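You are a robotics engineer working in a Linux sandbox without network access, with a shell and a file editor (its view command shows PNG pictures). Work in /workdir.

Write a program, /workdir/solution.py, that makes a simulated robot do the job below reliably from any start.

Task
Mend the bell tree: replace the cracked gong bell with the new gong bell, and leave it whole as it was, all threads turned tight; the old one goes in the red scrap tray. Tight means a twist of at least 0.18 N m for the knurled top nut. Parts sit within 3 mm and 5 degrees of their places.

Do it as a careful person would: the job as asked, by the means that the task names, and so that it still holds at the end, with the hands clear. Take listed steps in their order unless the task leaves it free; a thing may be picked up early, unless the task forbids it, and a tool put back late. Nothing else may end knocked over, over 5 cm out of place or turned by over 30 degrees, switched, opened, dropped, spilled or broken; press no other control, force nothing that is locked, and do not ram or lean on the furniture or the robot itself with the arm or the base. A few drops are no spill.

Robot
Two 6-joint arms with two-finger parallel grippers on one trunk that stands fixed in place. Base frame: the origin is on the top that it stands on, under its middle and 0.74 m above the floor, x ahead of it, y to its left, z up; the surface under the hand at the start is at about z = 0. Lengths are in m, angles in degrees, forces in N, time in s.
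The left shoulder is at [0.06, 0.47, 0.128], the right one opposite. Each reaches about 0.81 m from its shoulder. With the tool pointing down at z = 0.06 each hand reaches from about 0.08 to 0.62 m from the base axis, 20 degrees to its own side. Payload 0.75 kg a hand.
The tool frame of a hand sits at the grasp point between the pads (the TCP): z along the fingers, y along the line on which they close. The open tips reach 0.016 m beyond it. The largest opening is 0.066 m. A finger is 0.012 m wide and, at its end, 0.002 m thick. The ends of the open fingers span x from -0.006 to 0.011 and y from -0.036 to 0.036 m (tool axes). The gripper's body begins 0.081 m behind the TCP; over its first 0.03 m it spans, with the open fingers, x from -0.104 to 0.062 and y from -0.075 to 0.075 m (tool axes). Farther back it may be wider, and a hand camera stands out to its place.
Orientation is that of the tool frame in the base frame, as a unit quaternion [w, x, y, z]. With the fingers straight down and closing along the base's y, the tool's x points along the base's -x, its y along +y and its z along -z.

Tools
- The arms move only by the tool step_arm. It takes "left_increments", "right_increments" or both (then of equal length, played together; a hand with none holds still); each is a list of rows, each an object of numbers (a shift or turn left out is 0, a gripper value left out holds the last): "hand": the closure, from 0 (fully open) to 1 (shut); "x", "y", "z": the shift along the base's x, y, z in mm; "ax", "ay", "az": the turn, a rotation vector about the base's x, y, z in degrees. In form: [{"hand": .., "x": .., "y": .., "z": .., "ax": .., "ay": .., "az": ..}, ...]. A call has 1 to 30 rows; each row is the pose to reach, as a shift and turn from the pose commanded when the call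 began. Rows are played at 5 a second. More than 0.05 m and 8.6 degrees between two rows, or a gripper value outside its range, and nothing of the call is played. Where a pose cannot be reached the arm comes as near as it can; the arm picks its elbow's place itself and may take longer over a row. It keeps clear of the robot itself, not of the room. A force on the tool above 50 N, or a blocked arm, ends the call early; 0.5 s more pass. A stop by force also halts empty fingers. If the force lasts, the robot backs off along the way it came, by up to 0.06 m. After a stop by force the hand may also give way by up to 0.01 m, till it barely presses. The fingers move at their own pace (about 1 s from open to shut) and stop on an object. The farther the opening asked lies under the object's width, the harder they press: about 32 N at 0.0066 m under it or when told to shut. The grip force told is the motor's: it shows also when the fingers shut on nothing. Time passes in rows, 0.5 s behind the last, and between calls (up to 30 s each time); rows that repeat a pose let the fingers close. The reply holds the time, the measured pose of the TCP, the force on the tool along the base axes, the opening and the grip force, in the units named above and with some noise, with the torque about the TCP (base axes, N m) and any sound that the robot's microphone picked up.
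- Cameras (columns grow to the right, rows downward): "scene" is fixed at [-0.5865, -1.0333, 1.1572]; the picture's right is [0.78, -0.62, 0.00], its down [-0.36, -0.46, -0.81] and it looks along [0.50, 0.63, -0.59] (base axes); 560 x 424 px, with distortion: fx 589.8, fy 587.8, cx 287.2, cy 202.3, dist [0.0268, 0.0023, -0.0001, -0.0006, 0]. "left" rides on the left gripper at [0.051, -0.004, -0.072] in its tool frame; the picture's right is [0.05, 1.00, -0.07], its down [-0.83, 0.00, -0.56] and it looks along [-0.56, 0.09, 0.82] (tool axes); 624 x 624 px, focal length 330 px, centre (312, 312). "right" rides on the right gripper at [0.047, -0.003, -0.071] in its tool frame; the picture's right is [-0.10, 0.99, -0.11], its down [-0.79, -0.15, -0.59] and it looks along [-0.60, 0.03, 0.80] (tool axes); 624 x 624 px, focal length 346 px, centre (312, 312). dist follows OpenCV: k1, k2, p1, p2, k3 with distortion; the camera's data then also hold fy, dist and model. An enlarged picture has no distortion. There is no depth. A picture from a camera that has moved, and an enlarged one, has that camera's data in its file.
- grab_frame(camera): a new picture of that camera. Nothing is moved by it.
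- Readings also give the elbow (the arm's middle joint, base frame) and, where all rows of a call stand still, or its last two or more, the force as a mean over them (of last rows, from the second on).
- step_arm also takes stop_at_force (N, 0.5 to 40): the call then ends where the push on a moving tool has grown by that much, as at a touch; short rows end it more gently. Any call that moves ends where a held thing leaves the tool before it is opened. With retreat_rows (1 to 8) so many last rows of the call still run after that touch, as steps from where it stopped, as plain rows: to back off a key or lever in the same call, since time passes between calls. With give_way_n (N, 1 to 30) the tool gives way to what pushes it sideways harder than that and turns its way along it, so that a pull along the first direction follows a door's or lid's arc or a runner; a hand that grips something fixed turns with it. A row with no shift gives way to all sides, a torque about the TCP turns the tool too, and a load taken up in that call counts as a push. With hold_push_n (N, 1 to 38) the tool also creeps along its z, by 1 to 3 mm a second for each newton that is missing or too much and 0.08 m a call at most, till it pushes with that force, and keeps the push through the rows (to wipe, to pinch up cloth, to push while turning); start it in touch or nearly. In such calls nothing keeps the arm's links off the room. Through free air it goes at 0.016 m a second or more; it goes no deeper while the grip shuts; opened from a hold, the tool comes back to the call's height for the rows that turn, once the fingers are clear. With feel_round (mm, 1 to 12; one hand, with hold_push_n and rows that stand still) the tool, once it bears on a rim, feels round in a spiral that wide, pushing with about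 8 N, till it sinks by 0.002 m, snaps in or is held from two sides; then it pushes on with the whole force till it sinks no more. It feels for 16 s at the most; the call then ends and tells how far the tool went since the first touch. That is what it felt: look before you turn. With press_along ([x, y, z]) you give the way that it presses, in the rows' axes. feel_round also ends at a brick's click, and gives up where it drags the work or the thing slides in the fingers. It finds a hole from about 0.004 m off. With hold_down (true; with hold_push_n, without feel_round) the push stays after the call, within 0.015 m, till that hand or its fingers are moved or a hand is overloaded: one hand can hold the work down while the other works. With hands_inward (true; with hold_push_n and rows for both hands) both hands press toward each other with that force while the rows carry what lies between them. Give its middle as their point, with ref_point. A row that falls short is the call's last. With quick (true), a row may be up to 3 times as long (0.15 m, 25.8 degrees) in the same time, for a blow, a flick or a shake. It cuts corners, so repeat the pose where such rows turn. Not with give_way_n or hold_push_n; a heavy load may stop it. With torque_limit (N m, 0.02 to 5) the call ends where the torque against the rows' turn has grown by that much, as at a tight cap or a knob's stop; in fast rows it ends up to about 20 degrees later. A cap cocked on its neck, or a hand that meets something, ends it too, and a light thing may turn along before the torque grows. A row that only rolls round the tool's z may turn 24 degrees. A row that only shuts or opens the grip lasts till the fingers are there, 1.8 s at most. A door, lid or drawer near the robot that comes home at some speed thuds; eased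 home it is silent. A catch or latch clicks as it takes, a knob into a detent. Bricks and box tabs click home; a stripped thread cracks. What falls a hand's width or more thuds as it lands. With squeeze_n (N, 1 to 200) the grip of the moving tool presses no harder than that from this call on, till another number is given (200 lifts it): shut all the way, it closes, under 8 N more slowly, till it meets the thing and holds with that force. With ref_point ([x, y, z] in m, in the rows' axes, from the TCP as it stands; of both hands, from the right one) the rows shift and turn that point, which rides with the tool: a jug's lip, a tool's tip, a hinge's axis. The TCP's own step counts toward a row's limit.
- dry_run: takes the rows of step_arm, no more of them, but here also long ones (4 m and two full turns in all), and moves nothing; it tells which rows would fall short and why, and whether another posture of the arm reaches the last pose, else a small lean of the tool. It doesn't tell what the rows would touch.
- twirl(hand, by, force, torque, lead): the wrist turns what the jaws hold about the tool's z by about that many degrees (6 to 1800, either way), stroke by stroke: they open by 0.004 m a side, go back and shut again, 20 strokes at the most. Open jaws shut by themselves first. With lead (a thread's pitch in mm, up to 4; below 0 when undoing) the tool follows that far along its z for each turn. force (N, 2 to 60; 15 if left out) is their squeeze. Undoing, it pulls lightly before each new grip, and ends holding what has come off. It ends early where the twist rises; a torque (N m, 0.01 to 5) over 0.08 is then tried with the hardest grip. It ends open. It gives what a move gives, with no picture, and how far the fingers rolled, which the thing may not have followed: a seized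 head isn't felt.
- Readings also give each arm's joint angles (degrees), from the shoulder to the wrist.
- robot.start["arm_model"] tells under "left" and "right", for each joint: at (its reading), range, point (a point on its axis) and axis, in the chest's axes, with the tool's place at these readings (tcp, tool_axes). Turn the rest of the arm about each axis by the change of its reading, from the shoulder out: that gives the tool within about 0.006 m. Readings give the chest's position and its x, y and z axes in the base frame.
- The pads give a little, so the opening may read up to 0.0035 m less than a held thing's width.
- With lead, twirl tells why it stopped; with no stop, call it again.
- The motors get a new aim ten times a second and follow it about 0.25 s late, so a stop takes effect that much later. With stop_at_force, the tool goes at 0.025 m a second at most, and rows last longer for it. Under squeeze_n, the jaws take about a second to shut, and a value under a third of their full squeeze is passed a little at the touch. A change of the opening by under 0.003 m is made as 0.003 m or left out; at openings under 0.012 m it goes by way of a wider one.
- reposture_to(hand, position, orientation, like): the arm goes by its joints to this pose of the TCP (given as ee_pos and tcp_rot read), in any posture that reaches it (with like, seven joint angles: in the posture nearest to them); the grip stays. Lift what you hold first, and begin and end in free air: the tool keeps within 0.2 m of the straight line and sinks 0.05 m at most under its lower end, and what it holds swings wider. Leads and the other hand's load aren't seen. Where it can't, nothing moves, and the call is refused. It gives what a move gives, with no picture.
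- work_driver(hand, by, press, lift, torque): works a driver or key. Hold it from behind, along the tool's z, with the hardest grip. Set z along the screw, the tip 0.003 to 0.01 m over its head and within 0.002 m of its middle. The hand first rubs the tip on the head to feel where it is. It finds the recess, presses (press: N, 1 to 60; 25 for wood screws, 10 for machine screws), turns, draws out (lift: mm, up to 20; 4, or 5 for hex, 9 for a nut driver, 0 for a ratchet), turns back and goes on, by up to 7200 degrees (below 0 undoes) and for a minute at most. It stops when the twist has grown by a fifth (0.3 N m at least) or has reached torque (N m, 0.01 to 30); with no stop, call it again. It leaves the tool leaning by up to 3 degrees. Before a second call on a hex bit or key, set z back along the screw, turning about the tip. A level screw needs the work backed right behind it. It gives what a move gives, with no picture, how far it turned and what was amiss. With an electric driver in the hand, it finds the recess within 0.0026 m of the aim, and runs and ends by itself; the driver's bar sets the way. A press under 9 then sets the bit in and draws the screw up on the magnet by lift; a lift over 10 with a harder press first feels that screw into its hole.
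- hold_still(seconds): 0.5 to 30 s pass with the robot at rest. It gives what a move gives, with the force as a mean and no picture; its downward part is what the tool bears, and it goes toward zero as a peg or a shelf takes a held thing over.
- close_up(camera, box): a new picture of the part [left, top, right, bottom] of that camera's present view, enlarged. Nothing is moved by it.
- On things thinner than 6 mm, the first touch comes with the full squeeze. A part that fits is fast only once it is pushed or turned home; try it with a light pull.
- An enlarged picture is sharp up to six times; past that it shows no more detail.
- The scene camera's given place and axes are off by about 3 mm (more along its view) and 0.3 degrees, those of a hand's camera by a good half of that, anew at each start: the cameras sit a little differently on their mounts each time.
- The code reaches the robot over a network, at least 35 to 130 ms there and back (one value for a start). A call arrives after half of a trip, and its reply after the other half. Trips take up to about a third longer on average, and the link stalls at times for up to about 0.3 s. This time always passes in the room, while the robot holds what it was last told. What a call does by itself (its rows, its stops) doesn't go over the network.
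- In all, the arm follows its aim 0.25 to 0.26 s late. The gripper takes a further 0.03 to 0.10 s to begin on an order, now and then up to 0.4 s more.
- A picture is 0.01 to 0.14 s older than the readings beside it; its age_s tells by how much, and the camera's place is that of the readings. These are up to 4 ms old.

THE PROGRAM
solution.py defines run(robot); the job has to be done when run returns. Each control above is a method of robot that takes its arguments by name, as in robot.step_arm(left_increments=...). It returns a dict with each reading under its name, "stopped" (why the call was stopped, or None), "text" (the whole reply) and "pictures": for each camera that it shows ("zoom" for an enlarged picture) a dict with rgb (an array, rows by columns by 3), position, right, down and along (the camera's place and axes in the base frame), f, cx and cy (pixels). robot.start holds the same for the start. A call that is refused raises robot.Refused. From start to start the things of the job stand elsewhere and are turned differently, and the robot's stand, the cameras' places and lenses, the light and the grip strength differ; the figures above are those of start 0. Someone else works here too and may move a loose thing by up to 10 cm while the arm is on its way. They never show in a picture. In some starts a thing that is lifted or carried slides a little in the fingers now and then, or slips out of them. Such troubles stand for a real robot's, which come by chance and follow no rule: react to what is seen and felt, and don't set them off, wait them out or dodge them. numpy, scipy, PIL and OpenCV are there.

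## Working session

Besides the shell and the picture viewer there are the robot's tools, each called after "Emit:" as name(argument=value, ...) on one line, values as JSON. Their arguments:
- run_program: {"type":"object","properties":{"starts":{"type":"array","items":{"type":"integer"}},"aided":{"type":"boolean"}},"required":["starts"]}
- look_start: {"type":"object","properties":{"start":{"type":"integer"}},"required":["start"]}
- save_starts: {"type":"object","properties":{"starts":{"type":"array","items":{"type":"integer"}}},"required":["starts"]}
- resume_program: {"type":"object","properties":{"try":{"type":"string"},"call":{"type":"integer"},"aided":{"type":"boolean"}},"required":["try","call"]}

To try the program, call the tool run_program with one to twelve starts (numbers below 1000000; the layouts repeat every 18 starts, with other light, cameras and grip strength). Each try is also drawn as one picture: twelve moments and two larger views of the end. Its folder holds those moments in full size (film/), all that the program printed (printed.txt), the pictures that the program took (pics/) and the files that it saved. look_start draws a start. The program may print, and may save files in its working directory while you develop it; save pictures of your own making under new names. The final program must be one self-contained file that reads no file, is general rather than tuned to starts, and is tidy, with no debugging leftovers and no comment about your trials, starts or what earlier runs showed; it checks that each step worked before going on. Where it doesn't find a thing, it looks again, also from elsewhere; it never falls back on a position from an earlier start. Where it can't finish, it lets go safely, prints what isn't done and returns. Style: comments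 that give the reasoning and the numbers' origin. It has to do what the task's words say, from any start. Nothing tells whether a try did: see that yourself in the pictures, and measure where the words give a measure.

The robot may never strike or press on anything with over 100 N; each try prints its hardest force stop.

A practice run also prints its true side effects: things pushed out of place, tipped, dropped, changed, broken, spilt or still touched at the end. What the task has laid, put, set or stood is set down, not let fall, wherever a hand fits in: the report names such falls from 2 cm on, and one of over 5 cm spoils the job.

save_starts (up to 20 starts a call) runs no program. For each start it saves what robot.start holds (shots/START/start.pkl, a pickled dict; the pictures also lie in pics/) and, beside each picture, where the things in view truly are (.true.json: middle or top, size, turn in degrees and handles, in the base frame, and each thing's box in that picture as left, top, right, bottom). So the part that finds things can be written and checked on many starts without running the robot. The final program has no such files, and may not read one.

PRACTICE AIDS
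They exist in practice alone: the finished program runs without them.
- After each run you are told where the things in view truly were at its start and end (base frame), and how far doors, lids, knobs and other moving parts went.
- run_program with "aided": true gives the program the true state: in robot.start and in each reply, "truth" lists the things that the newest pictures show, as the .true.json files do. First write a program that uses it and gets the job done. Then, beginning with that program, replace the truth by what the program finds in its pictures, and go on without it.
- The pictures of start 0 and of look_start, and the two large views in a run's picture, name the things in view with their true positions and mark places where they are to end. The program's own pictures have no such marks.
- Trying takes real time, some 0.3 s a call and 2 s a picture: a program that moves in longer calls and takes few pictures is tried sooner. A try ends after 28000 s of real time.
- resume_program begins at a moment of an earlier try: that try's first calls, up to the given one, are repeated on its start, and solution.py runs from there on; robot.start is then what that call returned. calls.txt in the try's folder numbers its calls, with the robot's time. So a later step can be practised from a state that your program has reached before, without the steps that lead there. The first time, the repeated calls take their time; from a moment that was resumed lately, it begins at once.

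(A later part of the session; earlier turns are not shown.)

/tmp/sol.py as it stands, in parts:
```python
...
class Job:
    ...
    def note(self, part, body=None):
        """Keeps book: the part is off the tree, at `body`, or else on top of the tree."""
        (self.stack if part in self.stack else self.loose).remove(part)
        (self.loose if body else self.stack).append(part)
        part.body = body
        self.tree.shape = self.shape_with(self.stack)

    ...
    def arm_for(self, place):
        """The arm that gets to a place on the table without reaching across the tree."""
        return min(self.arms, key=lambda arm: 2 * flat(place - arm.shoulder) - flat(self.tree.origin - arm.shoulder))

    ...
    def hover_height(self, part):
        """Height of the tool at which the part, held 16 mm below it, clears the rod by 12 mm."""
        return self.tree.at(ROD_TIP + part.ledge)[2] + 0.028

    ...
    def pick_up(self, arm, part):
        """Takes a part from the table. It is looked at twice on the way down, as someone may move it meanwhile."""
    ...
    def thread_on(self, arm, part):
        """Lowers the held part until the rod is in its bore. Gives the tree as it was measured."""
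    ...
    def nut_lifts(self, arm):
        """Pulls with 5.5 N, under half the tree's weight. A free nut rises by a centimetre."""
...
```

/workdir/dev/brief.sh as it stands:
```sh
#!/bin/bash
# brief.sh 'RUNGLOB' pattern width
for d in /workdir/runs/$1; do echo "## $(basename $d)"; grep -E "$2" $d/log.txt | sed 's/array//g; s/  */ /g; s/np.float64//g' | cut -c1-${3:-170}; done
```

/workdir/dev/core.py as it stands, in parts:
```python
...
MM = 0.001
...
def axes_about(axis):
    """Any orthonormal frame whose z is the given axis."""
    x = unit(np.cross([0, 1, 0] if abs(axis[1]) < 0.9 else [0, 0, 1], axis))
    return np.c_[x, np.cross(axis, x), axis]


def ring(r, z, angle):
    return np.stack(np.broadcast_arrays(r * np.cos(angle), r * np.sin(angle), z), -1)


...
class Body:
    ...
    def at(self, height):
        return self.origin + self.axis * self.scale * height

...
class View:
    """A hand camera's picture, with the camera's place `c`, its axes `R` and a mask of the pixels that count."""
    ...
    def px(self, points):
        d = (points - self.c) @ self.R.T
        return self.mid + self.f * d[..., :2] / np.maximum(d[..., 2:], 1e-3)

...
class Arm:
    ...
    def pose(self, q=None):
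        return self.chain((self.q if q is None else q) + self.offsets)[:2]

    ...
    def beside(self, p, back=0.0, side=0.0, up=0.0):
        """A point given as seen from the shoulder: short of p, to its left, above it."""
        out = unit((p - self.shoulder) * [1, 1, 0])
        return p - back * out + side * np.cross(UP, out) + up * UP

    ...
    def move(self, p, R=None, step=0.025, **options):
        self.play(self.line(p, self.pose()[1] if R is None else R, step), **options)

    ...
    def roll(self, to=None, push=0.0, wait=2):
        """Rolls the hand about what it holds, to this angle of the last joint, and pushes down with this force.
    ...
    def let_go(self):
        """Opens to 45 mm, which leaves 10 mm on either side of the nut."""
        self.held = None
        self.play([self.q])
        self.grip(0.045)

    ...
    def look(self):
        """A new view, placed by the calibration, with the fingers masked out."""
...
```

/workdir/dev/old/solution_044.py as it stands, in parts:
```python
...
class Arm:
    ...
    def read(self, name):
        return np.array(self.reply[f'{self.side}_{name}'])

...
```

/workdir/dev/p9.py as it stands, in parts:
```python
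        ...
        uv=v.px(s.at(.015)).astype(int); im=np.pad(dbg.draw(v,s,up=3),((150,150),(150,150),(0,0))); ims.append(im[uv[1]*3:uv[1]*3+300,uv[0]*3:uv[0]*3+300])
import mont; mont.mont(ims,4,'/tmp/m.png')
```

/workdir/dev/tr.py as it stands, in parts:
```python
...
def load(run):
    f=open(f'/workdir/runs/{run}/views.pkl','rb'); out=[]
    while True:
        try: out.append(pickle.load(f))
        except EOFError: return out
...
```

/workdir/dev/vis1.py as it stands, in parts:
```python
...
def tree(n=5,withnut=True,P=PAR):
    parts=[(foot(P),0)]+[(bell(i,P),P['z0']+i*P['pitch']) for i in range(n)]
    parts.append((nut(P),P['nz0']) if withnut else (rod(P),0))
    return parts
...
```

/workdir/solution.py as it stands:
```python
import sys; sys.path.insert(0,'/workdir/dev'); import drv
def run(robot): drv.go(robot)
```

```bash
cd /workdir && cp dev/old/solution_044.py solution.py; cat > dev/p10.py <<'EOF'
# per stroke: nut height (seen), true nut yaw, true foot place
import sys,re,glob,pickle,numpy as np
sys.path.insert(0,'/workdir/dev'); import tr
for d in sorted(sum((glob.glob('/workdir/runs/'+g) for g in sys.argv[1:]),[])):
    V=tr.load(d.split('/')[-1]); print('##',d[-12:])
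    H=re.findall(r'^top (.*?) \S+ \S+ height (\S+) \S+ \[(.*?)\]',open(d+'/log.txt').read(),re.M)
    tops=[v for v in V if v[1]=='top']; ly=None
    for (m,tag,dd,b,ex,T),h in zip(tops,H):
        if h[0]!='top nut': continue
        a=T['knurled top nut']; f=T['bell tree foot']; y=a['yaw']-f['yaw']
        print(m,h[1],'dyaw',None if ly is None else round((y-ly)%360),'foot',f['centre'][:2],f['yaw'],f.get('tilt'),'off',' '.join(h[2].split()[:2])); ly=y
EOF
python3 dev/p10.py '045_*'; python3 dev/p7.py '045_*' | cut -c1-250
```

```text
## 045_start101
54 179.21 dyaw None foot [0.289, -0.009] -99.0 0 off 0.25 0.17
56 178.52 dyaw 0 foot [0.289, -0.009] -99.0 0 off 0.32 0.38
69 179.86 dyaw 317 foot [0.289, -0.009] -99.0 0 off -0.36 -0.43
81 180.76 dyaw 309 foot [0.289, -0.009] -99.0 0 off -0.4 -0.43
100 181.74 dyaw 305 foot [0.289, -0.009] -98.0 0 off -0.35 -0.46
120 182.76 dyaw 305 foot [0.288, -0.009] -97.0 0 off -0.36 -0.48
133 183.88 dyaw 305 foot [0.287, -0.009] -97.0 0 off -0.27 -0.38
148 184.81 dyaw 310 foot [0.286, -0.008] -96.0 0 off -0.33 -0.43
166 185.96 dyaw 301 foot [0.286, -0.008] -95.0 0 off -0.27 -0.38
182 186.95 dyaw 310 foot [0.286, -0.009] -95.0 0 off -0.3 -0.38
381 187.98 dyaw 85 foot [0.287, -0.009] -94.0 0 off 0.61 -0.1
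396 186.2 dyaw 50 foot [0.287, -0.009] -94.0 0 off 0.4 -0.11
407 185.46 dyaw 50 foot [0.287, -0.009] -94.0 0 off 0.44 -0.08
421 184.48 dyaw 57 foot [0.287, -0.009] -94.0 0 off 0.42 -0.03
436 183.31 dyaw 50 foot [0.287, -0.009] -94.0 0 off 0.41 -0.18
453 182.26 dyaw 58 foot [0.287, -0.009] -94.0 0 off 0.43 -0.04
466 181.3 dyaw 49 foot [0.287, -0.009] -94.0 0 off 0.43 -0.16
482 180.18 dyaw 60 foot [0.288, -0.01] -95.0 0 off 0.41 -0.21
502 179.32 dyaw 62 foot [0.288, -0.01] -95.0 0 off 0.45 -0.09
522 179.38 dyaw 308 foot [0.291, -0.013] -100.0 0 off 0.37 0.35
## 045_start119
53 179.36 dyaw None foot [0.289, -0.009] -99.0 0 off 0.24 0.26
55 178.82 dyaw 0 foot [0.289, -0.009] -99.0 0 off 0.28 0.43
68 180.15 dyaw 318 foot [0.289, -0.009] -99.0 0 off -0.22 -0.19
82 181.17 dyaw 309 foot [0.289, -0.009] -99.0 0 off -0.2 -0.17
95 182.02 dyaw 304 foot [0.289, -0.009] -99.0 0 off -0.26 -0.2
106 183.21 dyaw 309 foot [0.289, -0.009] -99.0 0 off -0.16 -0.15
122 184.19 dyaw 303 foot [0.289, -0.009] -98.0 0 off -0.18 -0.2
135 185.17 dyaw 312 foot [0.289, -0.009] -98.0 0 off -0.09 -0.14
150 186.08 dyaw 294 foot [0.288, -0.009] -99.0 0 off -0.2 -0.11
166 187.11 dyaw 303 foot [0.289, -0.01] -99.0 0 off -0.19 -0.11
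434 188.05 dyaw 99 foot [0.29, -0.011] -98.0 0 off 0.5 0.12
446 187.01 dyaw 50 foot [0.29, -0.012] -98.0 0 off 0.26 0.01
461 185.85 dyaw 51 foot [0.29, -0.012] -98.0 0 off 0.23 -0.03
474 184.83 dyaw 56 foot [0.29, -0.012] -98.0 0 off 0.21 -0.15
487 183.96 dyaw 50 foot [0.29, -0.012] -98.0 0 off 0.26 -0.06
499 183.05 dyaw 57 foot [0.29, -0.012] -98.0 0 off 0.24 -0.04
511 181.97 dyaw 51 foot [0.29, -0.012] -98.0 0 off 0.22 -0.08
524 181.1 dyaw 58 foot [0.29, -0.012] -98.0 0 off 0.17 -0.06
540 179.88 dyaw 52 foot [0.29, -0.012] -98.0 0 off 0.15 -0.06
560 178.43 dyaw 321 foot [0.29, -0.012] -99.0 0 off 1.5 -0.68
## 045_start124
53 179.29 dyaw None foot [0.285, -0.023] -97.0 0 off 0.3 0.16
55 179.2 dyaw 0 foot [0.285, -0.023] -97.0 0 off 0.18 0.15
68 180.78 dyaw 309 foot [0.282, -0.023] -95.0 0 off 0.1 -0.41
79 181.82 dyaw 307 foot [0.281, -0.024] -94.0 0 off 0.14 -0.37
94 182.83 dyaw 312 foot [0.28, -0.024] -94.0 0 off 0.13 -0.44
109 183.77 dyaw 308 foot [0.28, -0.024] -94.0 0 off 0.17 -0.44
121 184.79 dyaw 306 foot [0.28, -0.025] -93.0 0 off 0.24 -0.33
137 185.79 dyaw 308 foot [0.28, -0.024] -91.0 0 off 0.18 -0.44
371 184.63 dyaw 91 foot [0.279, -0.027] -90.0 0 off 0.62 0.33
388 184.52 dyaw 50 foot [0.279, -0.028] -91.0 0 off 0.64 0.16
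399 183.61 dyaw 51 foot [0.279, -0.028] -91.0 0 off 0.51 0.29
410 182.54 dyaw 51 foot [0.279, -0.028] -91.0 0 off 0.53 0.3
427 181.24 dyaw 52 foot [0.28, -0.03] -93.0 0 off 0.61 0.14
444 180.48 dyaw 56 foot [0.281, -0.031] -94.0 0 off 0.48 0.24
464 179.23 dyaw 63 foot [0.281, -0.031] -94.0 0 off 0.53 0.17
476 177.98 dyaw 343 foot [0.281, -0.032] -94.0 0 off 0.42 -0.15
## 45_start101
   (51, -100) -126:0.19/0.0/0.0 -117:0.29/0.0/0.3 -108:0.32/0.0/0.9 -98:0.28/0.5/1.9 -89:0.26/0.8/2.8 -78:0.08/0.3/3.5 -70:0.36/0.0/3.8 -60:0.24/-1.7/3.3 -59:0.16/-2.0/2.8
## 45_start119
   (57, -99) -126:0.18/0.0/0.0 -117:0.29/0.0/0.4 -108:0.37/0.0/0.9 -98:0.33/0.7/1.8 -98:0.20/0.7/1.9
## 45_start124
   (104, -94) 113:0.07/0.0/0.0 141:0.24/0.0/0.7 142:0.15/0.0/0.9
```

```bash
cd /workdir && dev/brief.sh '045_*' '^sunk top|^twists|^pull' 260; for s in 101 119; do grep -B12 -A8 -m1 -E "^sunk top" runs/045_start$s/log.txt | sed 's/  */ /g' | cut -c1-175; done
```

```text
## 045_start101
pull 0.007458949518091007
pull -0.12090093732186613
pull 8.975545716395638
pulled 9.3666101824878
sunk top nut right 0 False [ 1.18 -0.16 -1.86]
sunk top nut right 0 True [ 2.28 0.64 -2.53]
twists [0.03 0.06 0.07 0.02 0.03 0.02 0.03 0.01 0.03 0.05]
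twists [0.03 0.06 0.07 0.02 0.03 0.02 0.03 0.01 0.03 0.05 0.2 0.3 0.32 0.29 0.26 0.08 0.36 0.24]
## 045_start119
pull 2.38514592460054
pull 2.5079150055642985
pull 12.971053585194902
pulled 13.728983724239585
sunk top nut right 0 False [-0.23 0.46 -1.62]
sunk top nut right 0 True [ 0.61 0.51 -1.94]
sunk top nut right 0 False [-0.52 0.33 -1.57]
sunk top nut right 0 True [ 0.06 -0.25 -1.84]
sunk top nut right 0 False [-0.01 -0.13 -1.77]
sunk top nut right 0 True [ 0.81 0.18 -2.33]
twists [0.18 0.3 0.37 0.33]
## 045_start124
pull 0.3083667324344508
pull 13.282199217875046
pulled 11.864717555755577
sunk top nut right 0 False [ 0.72 0.68 -4.72]
twists [0.04 0.07 0.06 0.05 0.05 0.04 0.06 0.04 0.07 0.25]
twists [0.04 0.07 0.06 0.05 0.05 0.04 0.06 0.04 0.07 0.25 0.33 0.47]
width top nut 22.7 24.69156330951487
#365 step_ r (7, [-1.3, 4.3, 44.7, 1.0, -0.1]) t 769.7 p [ 6.9 -266.2 53.6] F [-0.14, -0.01, -5.85] T [0.23, -0.02, 0.03] w 22.7 33.1 r 1.9 
held 0.78 [ 0.25 -0.16 -0.04] [-0.06 -0.1 0. ] [ 2.69 -0.16 18.36]
#367 step_ r (14, [57.2, 75.6, 177.1, -0.4, -0.7]) t 773.5 p [ 63.7 -187.9 233.8] F [0.9, -5.0, -2.9] T [-0.2, 0.08, -0.07] w 22.7 33.6 r -4.7 
#368 step_ r (14, [146.9, 206.8, -12.1, 1.1, -0.0]) t 776.9 p [209.7 24.6 205.6] F [4.74, 16.87, 4.64] T [-0.22, 0.09, 0.01] w 22.7 32.9 r 2.4 
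held 0.72 [ 0.3 0.07 -0.72] [ 0.54 0.05 -0. ] [ 3. -0.09 17.64]
tree 0.43 1.06 1.0 [283.29 -3.19 180.47] [-0. -0.03]
#370 step_ r (7, [80.1, -29.1, -9.9, -0.7, 0.9]) t 779.8 p [289.8 -8.9 207.8] F [-5.96, -12.98, -6.37] T [0.24, -0.05, 0.01] w 22.7 32.9 r 1.9 
held 0.81 [-0.06 -0.04 0.45] [-0.57 -0.04 0. ] [ 2.94 -0.13 18.09]
#372 step_ r (5, [-2.9, -0.3, 5.4, 1.4, -1.3]) t 781.7 p [288.4 -6.9 202.1] F [8.18, 16.88, 5.17] T [-0.17, 0.15, 0.03] w 22.7 33.2 r 2.1 
#373 step_ r (3, [2.9, 0.2, -5.5, -0.5, 0.4]) t 782.9 p [288.9 -7.2 202.2] F [1.72, 4.13, 0.24] T [0.02, -0.08, -0.01] w 22.7 32.8 r 2.1 
#374 step_ r (10, [-0.1, -1.2, -4.6, 0.4, -0.1]) t 785.4 p [290.4 -7.5 197.3] F [6.35, 12.5, 8.53] T [-0.31, 0.03, -0.01] w 22.7 33.0 r 1.9 
sunk top nut right 0 False [ 1.18 -0.16 -1.86]
#375 step_ r (3, [0.0, 1.6, -5.4, -0.6, 0.2]) t 786.6 p [290.4 -7.4 197.4] F [-4.47, -9.75, -4.36] T [0.03, -0.08, -0.02] w 22.7 33.2 r 1.9 
#376 step_ r (2, [0, 0, 0, 0, 0]) {'hold_push_n': 3, 'feel_round': 3, 'press_along': [0, 0, -1]} t 804.0 p [291.5 -6.7 196.6] F [-1.9, -3.46, 5.75] T [0.22, -0.22, -0.03] w 22
 > the right tool went since the first touch: [0.0015, 0.0004, -0.0007]
sunk top nut right 0 True [ 2.28 0.64 -2.53]
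#377 step_ r (11, [1.7, -1.8, -0.6, 1.3, -2.1]) t 806.8 p [294. -8.8 196.8] F [-10.2, -17.32, -7.0] T [0.51, 0.14, 0.03] w 22.7 32.8 r 59.8 
#378 step_ r (3, [-5.1, 2.1, 8.6, 1.2, -0.2]) t 807.9 p [294.2 -8.7 196.9] F [-7.26, -14.31, -11.7] T [0.35, -0.02, 0.08] w 22.7 33.0 r 59.9 
#379 step_ r (5, [-0.4, -0.8, -2.0, -0.4, 0.2]) t 809.5 p [295.9 -7.4 193.1] F [7.09, 15.33, 4.64] T [-0.01, 0.12, -0.01] w 44.8 0.1 r 60.1 
#380 step_ r (3, [0, 0, 0, 0, 0]) t 810.7 p [295.9 -7.4 193.1] F [7.1, 15.16, 4.41] T [-0.02, 0.12, 0.02] w 44.8 0.0 r 60.1 
#388 step_ r (7, [-0.4, 2.7, 43.1, 1.3, -0.1]) t 815.5 p [ 9.8 -274.6 54.5] F [0.37, 0.12, -5.66] T [0.23, 0.02, 0.03] w 22.7 33.3 r 1.8 
held 0.78 [-0.43 -0.17 -0.47] [0.16 0. 0. ] [ 1.47 -0.17 18.15]
#390 step_ r (14, [57.6, 77.4, 176.1, -0.6, -0.7]) t 819.2 p [ 65.2 -195.9 229.8] F [-0.2, -5.5, -4.8] T [-0.2, 0.07, -0.05] w 22.7 32.8 r -5.0 
#391 step_ r (14, [147.6, 212.3, -11.6, 0.7, 0.2]) t 822.5 p [213.4 23.9 204.5] F [4.98, 16.3, 4.55] T [-0.12, 0.03, 0.02] w 22.7 32.4 r 2.4 
held 0.8 [ 0.12 0.15 -0.19] [-0.03 -0.24 0. ] [ 1.58 -0.02 17.96]
tree 0.56 1.06 0.96 [286.45 -6.57 179.89] [-0.01 -0.02]
#393 step_ r (7, [80.4, -33.1, -8.4, -0.9, 0.1]) t 825.3 p [293. -11.5 207.2] F [2.88, 5.49, 2.86] T [-0.18, 0.13, -0.02] w 22.7 33.3 r 1.9 
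held 0.8 [ 0.02 -0.07 0.22] [-0.33 0.08 -0. ] [ 1.6 -0.09 18.18]
#395 step_ r (5, [-2.6, -2.1, 5.9, 1.6, -0.3]) t 827.2 p [291.3 -12.1 202.3] F [8.0, 16.67, 4.94] T [-0.21, 0.04, -0.03] w 22.7 32.8 r 1.9 
#396 step_ r (3, [2.4, 2.4, -5.4, -0.2, -0.1]) t 828.4 p [291.9 -10.7 200.5] F [5.65, 12.19, 3.66] T [-0.26, 0.01, -0.03] w 22.7 33.0 r 1.9 
#397 step_ r (4, [1.1, 0.9, -1.6, -0.7, 0.0]) t 829.7 p [292.2 -11.6 203.3] F [-4.75, -9.06, -5.76] T [0.18, -0.07, 0.03] w 22.7 33.2 r 2.1 
#398 step_ r (11, [-2.4, -1.5, -0.2, 0.8, -0.7]) t 832.5 p [292.1 -11.1 197.7] F [3.0, 5.98, 1.18] T [0.19, 0.05, 0.01] w 22.7 32.8 r 2.1 
sunk top nut right 0 False [-0.23 0.46 -1.62]
#399 step_ r (3, [1.2, 1.0, -5.4, -0.5, 0.4]) t 833.7 p [292.1 -11.2 197.7] F [2.49, 5.09, 2.76] T [-0.21, 0.16, 0.02] w 22.7 33.0 r 2.1 
#400 step_ r (2, [0, 0, 0, 0, 0]) {'hold_push_n': 3, 'feel_round': 3, 'press_along': [0, 0, -1]} t 850.8 p [292.9 -11.3 197.3] F [-0.67, -0.08, 6.14] T [-0.04, 0.23, 0.05] w 2
 > the right tool went since the first touch: [0.0007, -0.0001, -0.0005]
sunk top nut right 0 True [ 0.61 0.51 -1.94]
#401 step_ r (8, [-3.4, 2.7, 24.8, -0.3, 0.4]) t 853.0 p [289.8 -8.6 218. ] F [-6.76, -14.01, -7.58] T [0.23, -0.06, 0.02] w 22.7 32.9 r 2.2 
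#402 step_ r (11, [61.1, -46.1, 4.5, 0.7, -0.3]) t 855.8 p [353.2 -50.8 212.2] F [10.54, 15.32, 5.31] T [-0.23, 0.07, -0.06] w 22.7 32.9 r 2.2 
held 0.8 [-0.89 -0.04 -0.5 ] [-0.11 -0.08 -0. ] [ 0.71 -0.14 17.68]
tree 0.58 1.09 1.0 [287.08 -7.29 180.25] [-0.02 -0.02]
```

```bash
cd /workdir && cat dev/tr.py; python3 - <<'EOF'
import re,glob
for d in sorted(glob.glob('/workdir/runs/04[15]_*')+glob.glob('/workdir/runs/02[67]_*'),key=lambda d:int(d.split('start')[1])%18):
    t=open(d+'/log.txt').read()
    m=re.search(r'^both \[.*?\] (\S+)',t,re.M)
    if not m or 'sunk top nut' not in t: continue
    a,b=t.split('=== step 1 ')[0],t[t.index('sunk top nut'):]
    H=lambda s:[float(x) for x in re.findall(r'^top top nut \S+ \S+ height (\S+)',s,re.M)]
    print(int(d.split('start')[1])%18,d[-12:],m[1],'undo strokes',len(H(a))-1,'last',H(a)[-1],'| on',H(b)[:3],'sunk',[x.split()[-1] for x in re.findall(r'^sunk top nut.*\[(.*?)\]',b,re.M)])
EOF
```

```text
import sys,pickle,numpy as np
sys.path.insert(0,'/workdir/dev'); import core
np.set_printoptions(precision=1,suppress=True,linewidth=220)
def load(run):
    f=open(f'/workdir/runs/{run}/views.pkl','rb'); out=[]
    while True:
        try: out.append(pickle.load(f))
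        except EOFError: return out
if __name__=='__main__':
    for n,tag,d,b,ex,T in load(sys.argv[1]):
        print(n,tag,*[(k,np.array(t['centre'])*1000,t.get('yaw'),t.get('tilt')) for k,t in T.items() if any(w in k for w in sys.argv[2:])])
0 041_start108 0.9879 undo strokes 8 last 185.98 | on [186.49, 186.2, 184.92] sunk ['-2.21']
0 /027_start36 0.9882 undo strokes 8 last 186.44 | on [186.64, 184.72, 183.43] sunk ['-2.81']
1 041_start109 1.0026 undo strokes 7 last 184.98 | on [185.46, 185.17, 184.11] sunk ['-3.06']
2 041_start110 1.0104 undo strokes 7 last 185.37 | on [184.5, 184.31, 183.31] sunk ['-3.66']Traceback (most recent call last):
  File "<stdin>", line 8, in <module>
IndexError: list index out of range
```

```bash
cd /workdir && cat > dev/p11.py <<'EOF'
import re,glob,sys
for d in sorted(sum((glob.glob('/workdir/runs/'+g) for g in sys.argv[1:]),[]),key=lambda d:int(d.split('start')[1])%18):
    t=open(d+'/log.txt').read()
    m=re.search(r'^both \[.*?\] (\S+)',t,re.M)
    if not m or 'sunk top nut' not in t: continue
    a,b=t.split('=== step 1 ')[0],t[t.index('sunk top nut'):]
    H=lambda s:[float(x) for x in re.findall(r'^top top nut \S+ \S+ height (\S+)',s,re.M)]
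    if not H(a): continue
    print(int(d.split('start')[1])%18,d[-12:],m[1],'strokes',len(H(a))-1,'last',H(a)[-1],'| on',H(b)[:3],'sunk',*[x.split()[-1] for x in re.findall(r'^sunk top nut.*\[(.*?)\]',b,re.M)])
EOF
python3 dev/p11.py '04[15]_*' '02[67]_*'
```

```text
0 041_start108 0.9879 strokes 8 last 185.98 | on [186.49, 186.2, 184.92] sunk -2.21
0 /027_start36 0.9882 strokes 8 last 186.44 | on [186.64, 184.72, 183.43] sunk -2.81
1 041_start109 1.0026 strokes 7 last 184.98 | on [185.46, 185.17, 184.11] sunk -3.06
2 041_start110 1.0104 strokes 7 last 185.37 | on [184.5, 184.31, 183.31] sunk -3.66
3 041_start111 1.0337 strokes 7 last 185.15 | on [185.6, 184.23, 183.29] sunk -3.23
3 s/027_start3 1.0324 strokes 7 last 185.22 | on [185.89, 184.55, 183.72] sunk -3.
4 041_start112 0.9811 strokes 8 last 187.13 | on [186.36, 185.6, 184.37] sunk -3.41
5 041_start113 0.9555 strokes 8 last 186.32 | on [185.67, 185.62, 184.22] sunk -3.35
6 041_start114 0.9947 strokes 8 last 186.19 | on [185.92, 184.44, 183.76] sunk -2.59
7 041_start115 0.9572 strokes 7 last 184.92 | on [184.98, 184.14, 183.2] sunk -3.47
8 041_start116 1.0378 strokes 7 last 185.18 | on [184.28, 184.26, 183.33] sunk -1.29 -3.8
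9 041_start117 1.0004 strokes 7 last 185.12 | on [184.84, 183.63, 182.63] sunk -4.59
11 045_start101 0.976 strokes 9 last 186.95 | on [187.98, 186.2, 185.46] sunk -1.86 -2.53
11 045_start119 0.9746 strokes 9 last 187.11 | on [188.05, 187.01, 185.85] sunk -1.62 -1.94 -1.57 -1.84 -1.77 -2.33
15 /027_start33 0.9597 strokes 7 last 185.05 | on [185.64, 183.91, 182.98] sunk -3.67
16 045_start124 1.0197 strokes 7 last 185.79 | on [184.63, 184.52, 183.61] sunk -4.72
16 041_start106 1.0209 strokes 7 last 185.72 | on [183.62, 183.26, 182.25] sunk -2.75
17 041_start107 0.9806 strokes 7 last 185.33 | on [185.51, 184.78, 183.58] sunk 0.86 -2.07
```

```bash
cd /workdir && cat > dev/p12.py <<'EOF'
import sys,re,glob,pickle,numpy as np,cv2
sys.path.insert(0,'/workdir/dev'); import tr, core, dbg
from core import *
def mk(d):
    v=View.__new__(View); v.__dict__.update(d); raw=cv2.imdecode(d['rgb'],1); v.raw=raw
    v.rgb=cv2.GaussianBlur(raw.astype('f4'),(0,0),0.7); v.free=cv2.imdecode(d['free'],0); return v
if __name__=='__main__':
  ims=[]
  for r in sys.argv[1:]:
    V=tr.load(r); t=open(f'/workdir/runs/{r}/log.txt').read()
    n7=int(re.search(r'=== step 7 after call (\d+)',t)[1])
    n,tag,d,b,ex,T=[v for v in V if v[1]=='tree' and v[0]>n7][0]
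    v=mk(d); c=v.px(b.at(0.183)); k=8; w=20
    M=np.array([[k,0,-(c[0]-w)*k],[0,k,-(c[1]-w)*k]]); 
    w=32;k=5; M=np.array([[k,0,-(c[0]-w)*k],[0,k,-(c[1]-w)*k]])
    im=cv2.warpAffine(v.raw,M,(2*w*k,)*2,flags=cv2.INTER_CUBIC)[...,::-1].copy()
    for rr,h in ((2.85,189),(9.4,179.4)):
        for p in v.px(b.origin+b.scale*ring(rr*MM,h*MM,np.arange(16)*np.pi/8)@axes_about(b.axis).T):
            cv2.circle(im,tuple(np.round(M@np.r_[p,1]).astype(int)),1,(0,0,255),-1)
    cv2.putText(im,r[-8:],(4,14),0,0.5,(0,255,0)); ims.append(im)
    print(r,b.scale,[(k,x['size'],x['centre'][2]) for k,x in T.items() if 'foot' in k or 'nut' in k])
  while len(ims)%4: ims.append(ims[0]*0)
  cv2.imwrite('/tmp/m.png',np.vstack([np.hstack(ims[i:i+4]) for i in range(0,len(ims),4)]))
EOF
python3 dev/p12.py 045_start101 045_start119 045_start124 041_start106 041_start112 041_start116 041_start117 027_start36; python3 - <<'EOF'
import json,glob
for s in range(18):
    o={}
    for f in glob.glob(f'/workdir/shots/{s}/pics/*.true.json'):
        J=json.load(open(f)); J=J if isinstance(J,list) else J.get('things',J.get('truth'))
        for t in J:
            if 'centre' in t or 'middle' in t: o[t['name']]=t
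    f,n=o['bell tree foot'],o['knurled top nut']; c=lambda t:t.get('centre',t.get('middle'))[2]
    print(s,f['size'],n['size'],'rod over nut underside',round((c(f)+f['size'][2]/2-c(n)+n['size'][2]/2)*1000,1))
EOF
```

```text
045_start101 0.9759511189531569 [('bell tree foot', [0.123, 0.123, 0.186], 0.09), ('knurled top nut', [0.025, 0.025, 0.038], 0.209)]
045_start119 0.9745586817565621 [('bell tree foot', [0.123, 0.123, 0.186], 0.09), ('knurled top nut', [0.025, 0.025, 0.038], 0.207)]
045_start124 1.0197481142406133 [('bell tree foot', [0.128, 0.128, 0.194], 0.09), ('knurled top nut', [0.026, 0.026, 0.04], 0.215)]
041_start106 1.0209033861084365 []
041_start112 0.9811171148565928 []
041_start116 1.0378063262881694 []
041_start117 1.000426970882903 []
027_start36 0.9881529173965308 [('bell tree foot', [0.124, 0.124, 0.188], 0.094), ('knurled top nut', [0.025, 0.025, 0.038], 0.219)]
0 [0.124, 0.124, 0.188] [0.025, 0.025, 0.038] rod over nut underside 10.0
1 [0.126, 0.126, 0.19] [0.025, 0.025, 0.039] rod over nut underside 10.5
2 [0.127, 0.127, 0.192] [0.025, 0.025, 0.039] rod over nut underside 9.5
3 [0.13, 0.13, 0.196] [0.026, 0.026, 0.04] rod over nut underside 11.0
4 [0.123, 0.123, 0.186] [0.025, 0.025, 0.038] rod over nut underside 10.0
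5 [0.12, 0.12, 0.182] [0.024, 0.024, 0.037] rod over nut underside 9.5
6 [0.125, 0.125, 0.189] [0.025, 0.025, 0.038] rod over nut underside 9.5
7 [0.12, 0.12, 0.182] [0.024, 0.024, 0.037] rod over nut underside 10.5
8 [0.13, 0.13, 0.197] [0.026, 0.026, 0.04] rod over nut underside 10.5
9 [0.126, 0.126, 0.19] [0.025, 0.025, 0.039] rod over nut underside 10.5
10 [0.129, 0.129, 0.195] [0.026, 0.026, 0.04] rod over nut underside 10.5
11 [0.123, 0.123, 0.186] [0.025, 0.025, 0.038] rod over nut underside 10.0
12 [0.123, 0.123, 0.185] [0.025, 0.025, 0.038] rod over nut underside 10.5
13 [0.128, 0.128, 0.194] [0.026, 0.026, 0.039] rod over nut underside 9.5
14 [0.123, 0.123, 0.186] [0.025, 0.025, 0.038] rod over nut underside 10.0
15 [0.121, 0.121, 0.183] [0.024, 0.024, 0.037] rod over nut underside 10.0
16 [0.128, 0.128, 0.194] [0.026, 0.026, 0.04] rod over nut underside 10.0
17 [0.124, 0.124, 0.187] [0.025, 0.025, 0.038] rod over nut underside 10.5
```

View /tmp/m.png

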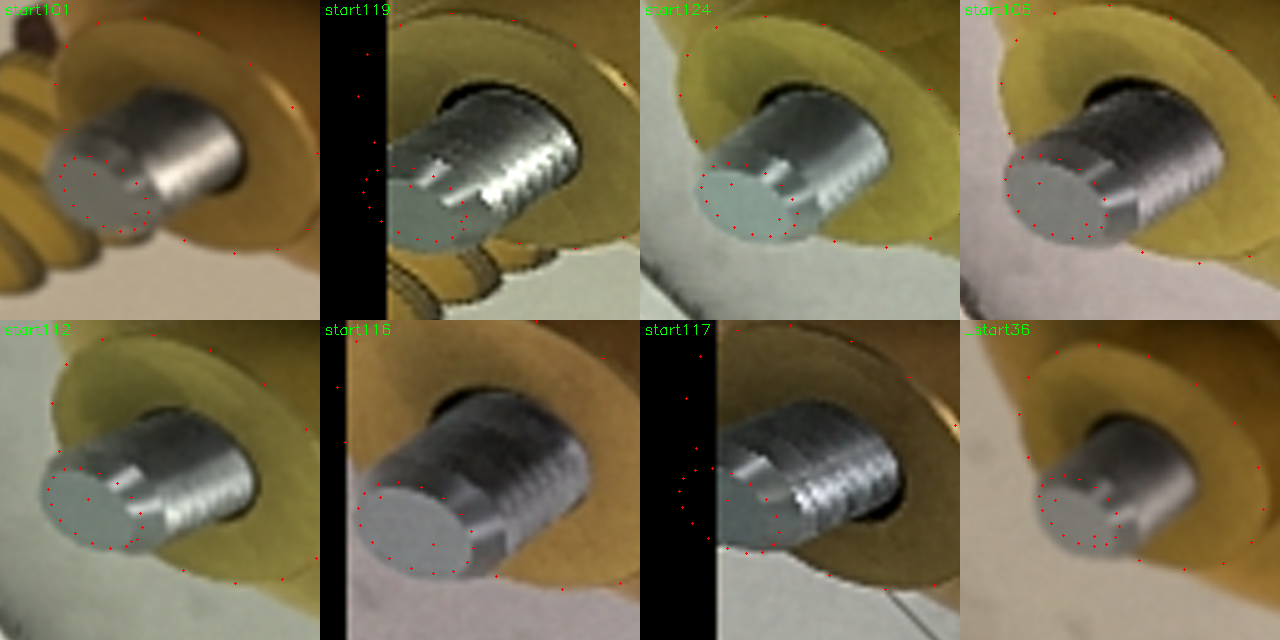

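```bash
cd /workdir && cat > dev/catch.py <<'EOF'
import numpy as np, job
from core import *
def fn(j,R):
    j.steps=[]; arm=j.arm_for(j.tree.origin); nut=j.nut
    j.pick_up(arm,nut)
    def z():
        arm.look(); t=R.truth['knurled top nut']; return t['centre'][2], t['yaw'], round(arm.pose()[0][2]*1000,1)
    for k,(back,fwd) in enumerate(((0,60),(0,155),(-155,155))):
        j.thread_on(arm,nut); a=z()
        if back: arm.roll(back,push=3)
        arm.roll(fwd,push=5.5); b=z()
        up=j.nut_lifts(arm)
        print(back,fwd,a,b,'lifts',up,z())
        if not up: break
        p,Rr=arm.pose(); arm.move(np.r_[p[:2],j.hover_height(nut)],Rr,step=5*MM)
        arm.move(arm.beside(arm.pose()[0], back=0.08)); arm.roll(0)
    else: return
    arm.let_go(); j.note(nut)
EOF
cat > solution.py <<'EOF'
import sys, os, glob; sys.path.insert(0,'/workdir/dev'); import drv, catch
def run(robot): drv.go(robot, resume=(sorted(glob.glob('/workdir/runs/04[15]_'+os.getcwd().split('_')[-1]))[-1].split('/')[-1],7), then=catch.fn)
EOF
grep "=== step 7" runs/04[15]_*/log.txt | cut -c6-60
```

```text
041_start106/log.txt:=== step 7 after call 317 fasten t
041_start107/log.txt:=== step 7 after call 326 fasten t
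041_start108/log.txt:=== step 7 after call 344 fasten t
041_start109/log.txt:=== step 7 after call 349 fasten t
041_start110/log.txt:=== step 7 after call 342 fasten t
041_start111/log.txt:=== step 7 after call 342 fasten t
041_start112/log.txt:=== step 7 after call 355 fasten t
041_start113/log.txt:=== step 7 after call 322 fasten t
041_start114/log.txt:=== step 7 after call 338 fasten t
041_start115/log.txt:=== step 7 after call 309 fasten t
041_start116/log.txt:=== step 7 after call 334 fasten t
041_start117/log.txt:=== step 7 after call 306 fasten t
045_start101/log.txt:=== step 7 after call 355 fasten t
045_start119/log.txt:=== step 7 after call 378 fasten t
045_start124/log.txt:=== step 7 after call 346 fasten t
```

Emit:
resume_program(try="045_start119", call=378, aided=true)

```text
start 119: the program ran to its end; ended at 907 s after 47 calls; force stops 0; side effects: none; picture: runs/046_start119/film.png
truly, at the start (base frame, m): bell tree foot middle [0.289, -0.009, 0.09], turned -99.0 degrees; largest gong bell middle [0.289, -0.009, 0.051], turned -99.0 degrees; large gong bell middle [0.289, -0.009, 0.077], turned -99.0 degrees; new gong bell middle [0.271, -0.223, 0.02], turned -99.0 degrees; small gong bell middle [0.289, -0.009, 0.13], turned -99.0 degrees; smallest gong bell middle [0.289, -0.009, 0.157], turned -99.0 degrees; knurled top nut middle [0.289, -0.009, 0.192], turned -99.0 degrees; cracked gong bell middle [0.289, -0.009, 0.104], turned -99.0 degrees; red scrap tray top [0.226, 0.178, 0.004], turned -87.0 degrees; red scrap tray middle [0.226, 0.178, 0.006], turned -87.0 degrees; leaflet middle [0.542, -0.067, 0.13], turned -73.0 degrees; spares tray middle [0.307, -0.238, 0.006], turned -87.0 degrees
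truly, at the end (base frame, m): bell tree foot middle [0.291, -0.011, 0.09], turned -97.0 degrees; largest gong bell middle [0.291, -0.011, 0.051], turned -98.0 degrees; large gong bell middle [0.29, -0.011, 0.077], turned -98.0 degrees; new gong bell middle [0.29, -0.011, 0.104], turned -79.0 degrees; small gong bell middle [0.29, -0.011, 0.13], turned -80.0 degrees; smallest gong bell middle [0.291, -0.011, 0.157], turned -96.0 degrees; knurled top nut middle [0.291, -0.011, 0.2], turned -67.0 degrees; cracked gong bell middle [0.226, 0.182, 0.02], turned -98.0 degrees; red scrap tray top [0.226, 0.178, 0.004], turned -87.0 degrees; spares tray middle [0.307, -0.238, 0.006], turned -87.0 degrees; yellow t-shirt middle [0.53, -0.538, 0.033], its own corners (two of the hem, then the upper outer ends) [[0.514, -0.461, 0.003], [0.532, -0.531, 0.003], [0.439, -0.601, 0.002], [0.598, -0.473, 0.002]], the middle of its top edge [0.519, -0.625, 0.006], 21% lying open; red scrap tray middle [0.226, 0.178, 0.006], turned -87.0 degrees; clothes basket middle [0.52, -0.537, 0.036], turned -172.0 degrees
0 60 (0.2, -9.0, np.float64(195.6)) (0.2, -67.0, np.float64(195.3)) lifts False (0.2, -67.0, np.float64(196.8))
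The new bell is on the tree, the top nut is tight and the cracked bell lies in the red tray.
```

Emit:
resume_program(try="045_start124", call=346, aided=true)

```text
start 124: the program ran to its end; ended at 804 s after 33 calls; force stops 0; side effects: none; picture: runs/047_start124/film.png
truly, at the start (base frame, m): bell tree foot middle [0.285, -0.023, 0.09], turned -97.0 degrees; largest gong bell middle [0.285, -0.023, 0.049], turned -97.0 degrees; large gong bell middle [0.285, -0.023, 0.077], turned -97.0 degrees; new gong bell middle [0.272, -0.238, 0.016], turned -97.0 degrees; small gong bell middle [0.285, -0.023, 0.132], turned -97.0 degrees; smallest gong bell middle [0.285, -0.023, 0.159], turned -97.0 degrees; knurled top nut middle [0.285, -0.023, 0.196], turned -97.0 degrees; cracked gong bell middle [0.285, -0.023, 0.104], turned -97.0 degrees; red scrap tray top [0.319, 0.201, -0.001], turned -140.0 degrees; red scrap tray middle [0.319, 0.201, 0.001], turned -140.0 degrees; spares tray middle [0.246, -0.264, 0.001], turned -69.0 degrees; leaflet middle [0.576, -0.176, 0.126], turned -95.0 degrees
truly, at the end (base frame, m): bell tree foot middle [0.277, -0.028, 0.09], turned -90.0 degrees; largest gong bell middle [0.277, -0.029, 0.049], turned -90.0 degrees; large gong bell middle [0.277, -0.029, 0.077], turned -90.0 degrees; new gong bell middle [0.277, -0.029, 0.104], turned -82.0 degrees; small gong bell middle [0.277, -0.029, 0.132], turned -90.0 degrees; smallest gong bell middle [0.277, -0.029, 0.16], turned -77.0 degrees; knurled top nut middle [0.277, -0.028, 0.203], turned 48.0 degrees; cracked gong bell middle [0.326, 0.203, 0.016], turned -70.0 degrees; red scrap tray top [0.319, 0.201, -0.001], turned -140.0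 degrees; yellow t-shirt middle [0.408, -0.555, 0.029], its own corners (two of the hem, then the upper outer ends) [[0.415, -0.476, -0.001], [0.412, -0.548, -0.001], [0.303, -0.589, -0.002], [0.492, -0.512, -0.002]], the middle of its top edge [0.373, -0.634, 0.002], 21% lying open; clothes basket middle [0.399, -0.55, 0.035], turned 171.0 degrees; spares tray middle [0.246, -0.264, 0.001], turned -69.0 degrees; red scrap tray middle [0.319, 0.201, 0.001], turned -140.0 degrees
0 60 (0.206, 107.0, np.float64(201.9)) (0.203, 49.0, np.float64(198.6)) lifts False (0.203, 48.0, np.float64(198.7))
The new bell is on the tree, the top nut is tight and the cracked bell lies in the red tray.
```

Emit:
resume_program(try="041_start113", call=322, aided=true)

```text
start 113: the program ran to its end; ended at 775 s after 35 calls; force stops 0; side effects: none; picture: runs/048_start113/film.png
truly, at the start (base frame, m): bell tree foot middle [0.266, -0.062, 0.083], turned -88.0 degrees; largest gong bell middle [0.266, -0.062, 0.045], turned -88.0 degrees; large gong bell middle [0.266, -0.062, 0.071], turned -88.0 degrees; new gong bell middle [0.289, -0.277, 0.015], turned -88.0 degrees; small gong bell middle [0.266, -0.062, 0.122], turned -88.0 degrees; smallest gong bell middle [0.266, -0.062, 0.148], turned -88.0 degrees; knurled top nut middle [0.266, -0.062, 0.183], turned -88.0 degrees; cracked gong bell middle [0.266, -0.062, 0.096], turned -88.0 degrees; red scrap tray top [0.284, 0.151, -0.001], turned -121.0 degrees; spares tray middle [0.284, -0.263, 0.001], turned -88.0 degrees; leaflet middle [0.54, -0.042, 0.125], turned -102.0 degrees; red scrap tray middle [0.284, 0.151, 0.001], turned -121.0 degrees
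truly, at the end (base frame, m): bell tree foot middle [0.265, -0.063, 0.083], turned -86.0 degrees; largest gong bell middle [0.264, -0.063, 0.045], turned -86.0 degrees; large gong bell middle [0.265, -0.063, 0.071], turned -86.0 degrees; new gong bell middle [0.265, -0.064, 0.096], turned -68.0 degrees; small gong bell middle [0.265, -0.063, 0.122], turned -83.0 degrees; smallest gong bell middle [0.265, -0.063, 0.148], turned -84.0 degrees; knurled top nut middle [0.265, -0.063, 0.19], turned 8.0 degrees; cracked gong bell middle [0.291, 0.156, 0.015], turned -70.0 degrees; red scrap tray top [0.284, 0.151, -0.001], turned -121.0 degrees; spares tray middle [0.284, -0.263, 0.001], turned -88.0 degrees; yellow t-shirt middle [0.49, -0.551, 0.029], its own corners (two of the hem, then the upper outer ends) [[0.482, -0.472, -0.002], [0.493, -0.544, -0.002], [0.394, -0.604, -0.002], [0.565, -0.493, -0.002]], the middle of its top edge [0.471, -0.636, 0.002], 21% lying open; clothes basket middle [0.481, -0.548, 0.035], turned -178.0 degrees; red scrap tray middle [0.284, 0.151, 0.001], turned -121.0 degrees
0 60 (0.19, 66.0, np.float64(186.9)) (0.19, 8.0, np.float64(186.5)) lifts False (0.19, 8.0, np.float64(186.6))
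The new bell is on the tree, the top nut is tight and the cracked bell lies in the red tray.
```

Emit:
resume_program(try="041_start110", call=342, aided=true)

```text
start 110: the program ran to its end; ended at 775 s after 41 calls; force stops 0; side effects: none; picture: runs/049_start110/film.png
truly, at the start (base frame, m): bell tree foot middle [0.274, 0.007, 0.086], turned -89.0 degrees; largest gong bell middle [0.274, 0.007, 0.045], turned -89.0 degrees; large gong bell middle [0.274, 0.007, 0.073], turned -89.0 degrees; new gong bell middle [0.291, -0.208, 0.013], turned -89.0 degrees; small gong bell middle [0.274, 0.007, 0.128], turned -89.0 degrees; smallest gong bell middle [0.274, 0.007, 0.155], turned -89.0 degrees; knurled top nut middle [0.274, 0.007, 0.192], turned -89.0 degrees; cracked gong bell middle [0.274, 0.007, 0.1], turned -89.0 degrees; red scrap tray top [0.258, 0.199, -0.004], turned -107.0 degrees; red scrap tray middle [0.258, 0.199, -0.002], turned -107.0 degrees; spares tray middle [0.275, -0.215, -0.002], turned -103.0 degrees; leaflet middle [0.571, -0.09, 0.123], turned -74.0 degrees
truly, at the end (base frame, m): bell tree foot middle [0.274, 0.008, 0.086], turned -87.0 degrees; largest gong bell middle [0.274, 0.008, 0.045], turned -87.0 degrees; large gong bell middle [0.274, 0.008, 0.073], turned -87.0 degrees; new gong bell middle [0.273, 0.008, 0.1], turned -73.0 degrees; small gong bell middle [0.274, 0.007, 0.128], turned -88.0 degrees; smallest gong bell middle [0.273, 0.007, 0.155], turned -88.0 degrees; knurled top nut middle [0.274, 0.008, 0.198], turned 56.0 degrees; cracked gong bell middle [0.263, 0.203, 0.013], turned -75.0 degrees; red scrap tray top [0.258, 0.199, -0.004], turned -107.0 degrees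; yellow t-shirt middle [0.529, -0.49, 0.026], its own corners (two of the hem, then the upper outer ends) [[0.516, -0.412, -0.005], [0.532, -0.483, -0.005], [0.436, -0.549, -0.005], [0.6, -0.427, -0.005]], the middle of its top edge [0.515, -0.576, -0.001], 21% lying open; spares tray middle [0.275, -0.215, -0.002], turned -103.0 degrees; clothes basket middle [0.519, -0.488, 0.028], turned -174.0 degrees; red scrap tray middle [0.258, 0.199, -0.002], turned -107.0 degrees
0 60 (0.198, 120.0, np.float64(195.9)) (0.198, 57.0, np.float64(195.7)) lifts False (0.198, 56.0, np.float64(195.7))
The new bell is on the tree, the top nut is tight and the cracked bell lies in the red tray.
```

```bash
cd /workdir && grep -B7 -A6 -m1 "^pull" runs/045_start119/log.txt | sed 's/  */ /g' | cut -c1-175; tail -9 runs/046_start119/log.txt | sed 's/  */ /g' | cut -c1-175; cat runs/0{26,27,41,45}_*/log.txt | grep "^pull " | awk '{printf "%.1f\n",$2}' | sort -n | tr '\n' ' '
```

```text
#140 step_ r (3, [0.9, 1.2, -5.4, -0.5, 0.4]) t 334.3 p [291.6 -12.9 195.8] F [-1.15, -1.67, -2.26] T [0.23, -0.06, 0.01] w 45.5 0.0 r 154.2 
#141 step_ r (5, [-0.9, 0.5, -0.0, -0.0, 0.0]) t 335.8 p [291.7 -13.2 195.8] F [-1.96, -4.25, -0.49] T [0.11, -0.05, -0.01] w 23.4 33.2 r 154.2 
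#142 step_ r (3, [0, 0, 0, 0, 0]) t 337.0 p [291.7 -13.2 195.8] F [-2.05, -4.31, 0.09] T [0.17, -0.05, 0.01] w 23.4 33.2 r 154.2 
width top nut 23.4 24.65633464844102
#143 step_ r (23, [0.6, 5.6, 2.2, -6.9, 1.6]) t 342.1 p [292.3 -7.4 196.9] F [-2.7, -3.9, -3.2] T [0.09, -0.07, -0.03] w 22.7 32.9 r -7.6 
#144 step_ r (22, [-3.0, -4.5, -0.1, -7.3, 1.4]) t 347.1 p [289.2 -12. 197.3] F [4.88, 10.76, 7.74] T [-0.21, 0.25, -0.08] w 22.7 32.8 r -154.2 
#145 step_ r (6, [-0.2, 0.1, 23.9, 2.8, -1.2]) t 348.9 p [288.5 -11.9 199.6] F [-6.6, -13.98, -26.72] T [0.19, -0.09, -0.05] w 22.7 32.3 r -154.7 
pull 2.38514592460054
#146 step_ r (5, [0.5, 0.0, -27.2, -3.2, 1.5]) t 350.5 p [289.2 -12.2 199.4] F [0.58, 1.46, 3.9] T [0.24, -0.07, -0.02] w 22.7 32.8 r -154.6 
#147 step_ r (3, [-0.1, 1.0, 11.1, 1.5, -0.7]) t 351.6 p [289.2 -12.2 199.4] F [-5.13, -9.97, -13.3] T [0.18, -0.09, 0.02] w 22.7 32.7 r -154.7 
#148 step_ r (5, [-0.0, -0.0, 0.0, 0.0, -0.0]) t 353.4 p [289.7 -11.7 202.3] F [-2.85, -5.47, -6.73] T [0.24, 0.0, 0.06] w 44.8 0.1 r -154.8 
#149 step_ r (3, [0, 0, 0, 0, 0]) t 354.5 p [289.7 -11.7 202.3] F [-2.44, -4.31, -4.88] T [0.22, -0.03, 0.02] w 44.8 0.1 r -154.8 
tree 0.51 0.95 0.91 [286.32 -4.44 180.2 ] [0.09 0.05]
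top top nut 0.51 0.76 height 186.08 185.17 [-0.2 -0.11 0. ] [0.13 0.04]
#39 step_ r (7, [-4.3, 2.9, 30.5, 3.8, -1.7]) t 890.5 p [296.7 -11.9 198.2] F [-8.63, -17.5, -25.83] T [0.14, -0.1, -0.01] w 22.7 32.9 r 60.2 
pull 1.590801054778157
#40 step_ r (4, [-0.4, 0.1, -24.9, -2.9, 1.4]) t 891.8 p [296.3 -12. 198.1] F [-3.91, -6.7, -1.16] T [-0.14, -0.04, -0.02] w 22.7 33.2 r 60.2 
#42 step_ r (3, [-1.7, -0.5, 8.3, 0.7, -0.5]) t 893.1 p [296.3 -12.1 198.2] F [-3.28, -6.0, -7.05] T [0.32, 0.02, 0.05] w 22.7 32.7 r 60.2 
#43 step_ r (5, [0.6, -0.3, -0.0, 0.1, 0.1]) t 894.6 p [296.4 -12.1 198.2] F [-3.05, -6.23, -4.56] T [0.06, 0.03, 0.0] w 44.8 0.0 r 60.2 
#44 step_ r (3, [0, 0, 0, 0, 0]) t 895.8 p [296.4 -12.1 198.2] F [-3.05, -6.25, -4.2] T [0.07, 0.04, 0.02] w 44.8 0.0 r 60.2 
#45 step_ r (7, [-0.3, 0.6, 49.2, 3.5, 0.2]) t 897.8 p [295.5 -11.9 253.6] F [-6.02, -12.8, -7.29] T [0.2, -0.15, -0.02] w 44.8 0.0 r 62.2 
#46 step_ r (16, [-0.8, -3.9, 8.4, 0.7, -11.1]) t 901.6 p [297.3 -12.1 252.5] F [6.68, 14.09, 6.51] T [-0.25, 0.01, -0.03] w 49.7 0.1 r 2.3 
#47 step_ r (22, [-39.1, -438.4, 40.9, -7.7, 10.2]) t 906.6 p [ 257.4 -454.4 304.3] F [0.3, 0.0, -3.9] T [0.11, -0.21, 0.0] w 49.7 0.2 r 0.6 
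-0.1 -0.1 -0.0 0.0 0.0 0.1 0.1 0.2 0.2 0.3 1.1 2.4 2.5 3.0 4.2 4.3 6.6 6.8 7.7 7.8 8.4 9.0 9.6 9.9 10.0 10.0 10.1 10.3 10.4 10.6 10.9 11.2 11.7 11.7 12.3 12.6 12.7 13.0 13.3 13.9 14.3 
```

```bash
cd /workdir && for f in runs/0{26,27,41,45}_*/log.txt; do if grep -qE "^pull (2\.9|3\.|4\.|6\.|1\.)" $f; then echo "## $f"; grep -E "^pull|^top top nut|=== step 1 |^held" $f | awk '/=== step 1 /{exit} {print}' | tail -9 | sed 's/  */ /g' | cut -c1-90; fi; done
```

```text
## runs/026_start25/log.txt
## runs/026_start27/log.txt
## runs/026_start35/log.txt
## runs/027_start33/log.txt
top top nut 0.46 0.67 height 182.11 181.02 [-0.17 -0.26 0. ] [ 0.15 -0.05]
top top nut 0.45 0.7 height 183.07 182.11 [-0.17 -0.27 0. ] [ 0.15 -0.02]
top top nut 0.46 0.71 height 184.07 183.07 [-0.18 -0.25 0. ] [ 0.18 -0.06]
top top nut 0.44 0.67 height 185.05 184.07 [-0.2 -0.31 0. ] [ 0.12 -0.06]
pull 4.264883850739309
held 0.7 [-1.14 0.21 0.16] [ 0.65 -0.11 0. ] [-1.24 0.21 16.8 ]
pulled 3.1190491606964965
held 0.7 [ 0.09 -0.04 -0.04] [-0.13 0.08 -0. ] [-1.14 0.17 16.76]
held 0.8 [-0.24 0.03 0.03] [ 0.53 -0.06 0. ] [-1.38 0.2 16.79]
## runs/027_start36/log.txt
top top nut 0.37 0.64 height 184.23 183.2 [-0.39 -0.05 0. ] [-0.15 0.13]
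top top nut 0.37 0.7 height 185.17 184.23 [-0.45 -0.07 0. ] [-0.15 0.11]
pull 1.1152834476126916
top top nut 0.37 0.66 height 186.44 185.17 [-0.4 0.03 -0. ] [-0.14 0.08]
pull 9.895653566738105
held 0.71 [-0.6 -0.17 0.63] [-0.38 0.84 -0. ] [-1.16 -0.17 18.38]
pulled 9.278825785603573
held 0.71 [ 0.03 0.01 -0.01] [-0.09 -0.02 -0. ] [-1.13 -0.16 18.37]
held 0.87 [ 0.03 -0.15 3.42] [-3.37 -0.26 0.1 ] [-1.1 -0.31 21.79]
## runs/041_start115/log.txt
top top nut 0.44 0.68 height 181.9 180.79 [-0.42 -0.32 0. ] [-0.15 0.04]
top top nut 0.44 0.66 height 182.92 181.9 [-0.43 -0.33 0. ] [-0.13 0.03]
top top nut 0.43 0.68 height 183.89 182.92 [-0.41 -0.28 0. ] [-0.08 0.02]
top top nut 0.43 0.68 height 184.92 183.89 [-0.42 -0.27 0. ] [-0.11 0.01]
pull 6.788853727574207
held 0.73 [ 0.95 -0.11 -0.25] [-0.64 0.12 0. ] [ 3. -0.11 18.63]
pulled 5.3841536905015195
held 0.73 [ 0.05 -0.05 -0.03] [-0.05 0.08 0. ] [ 3.05 -0.15 18.61]
held 0.8 [-0.25 0.06 0.17] [ 0.19 -0.15 -0. ] [ 2.81 -0.09 18.78]
```

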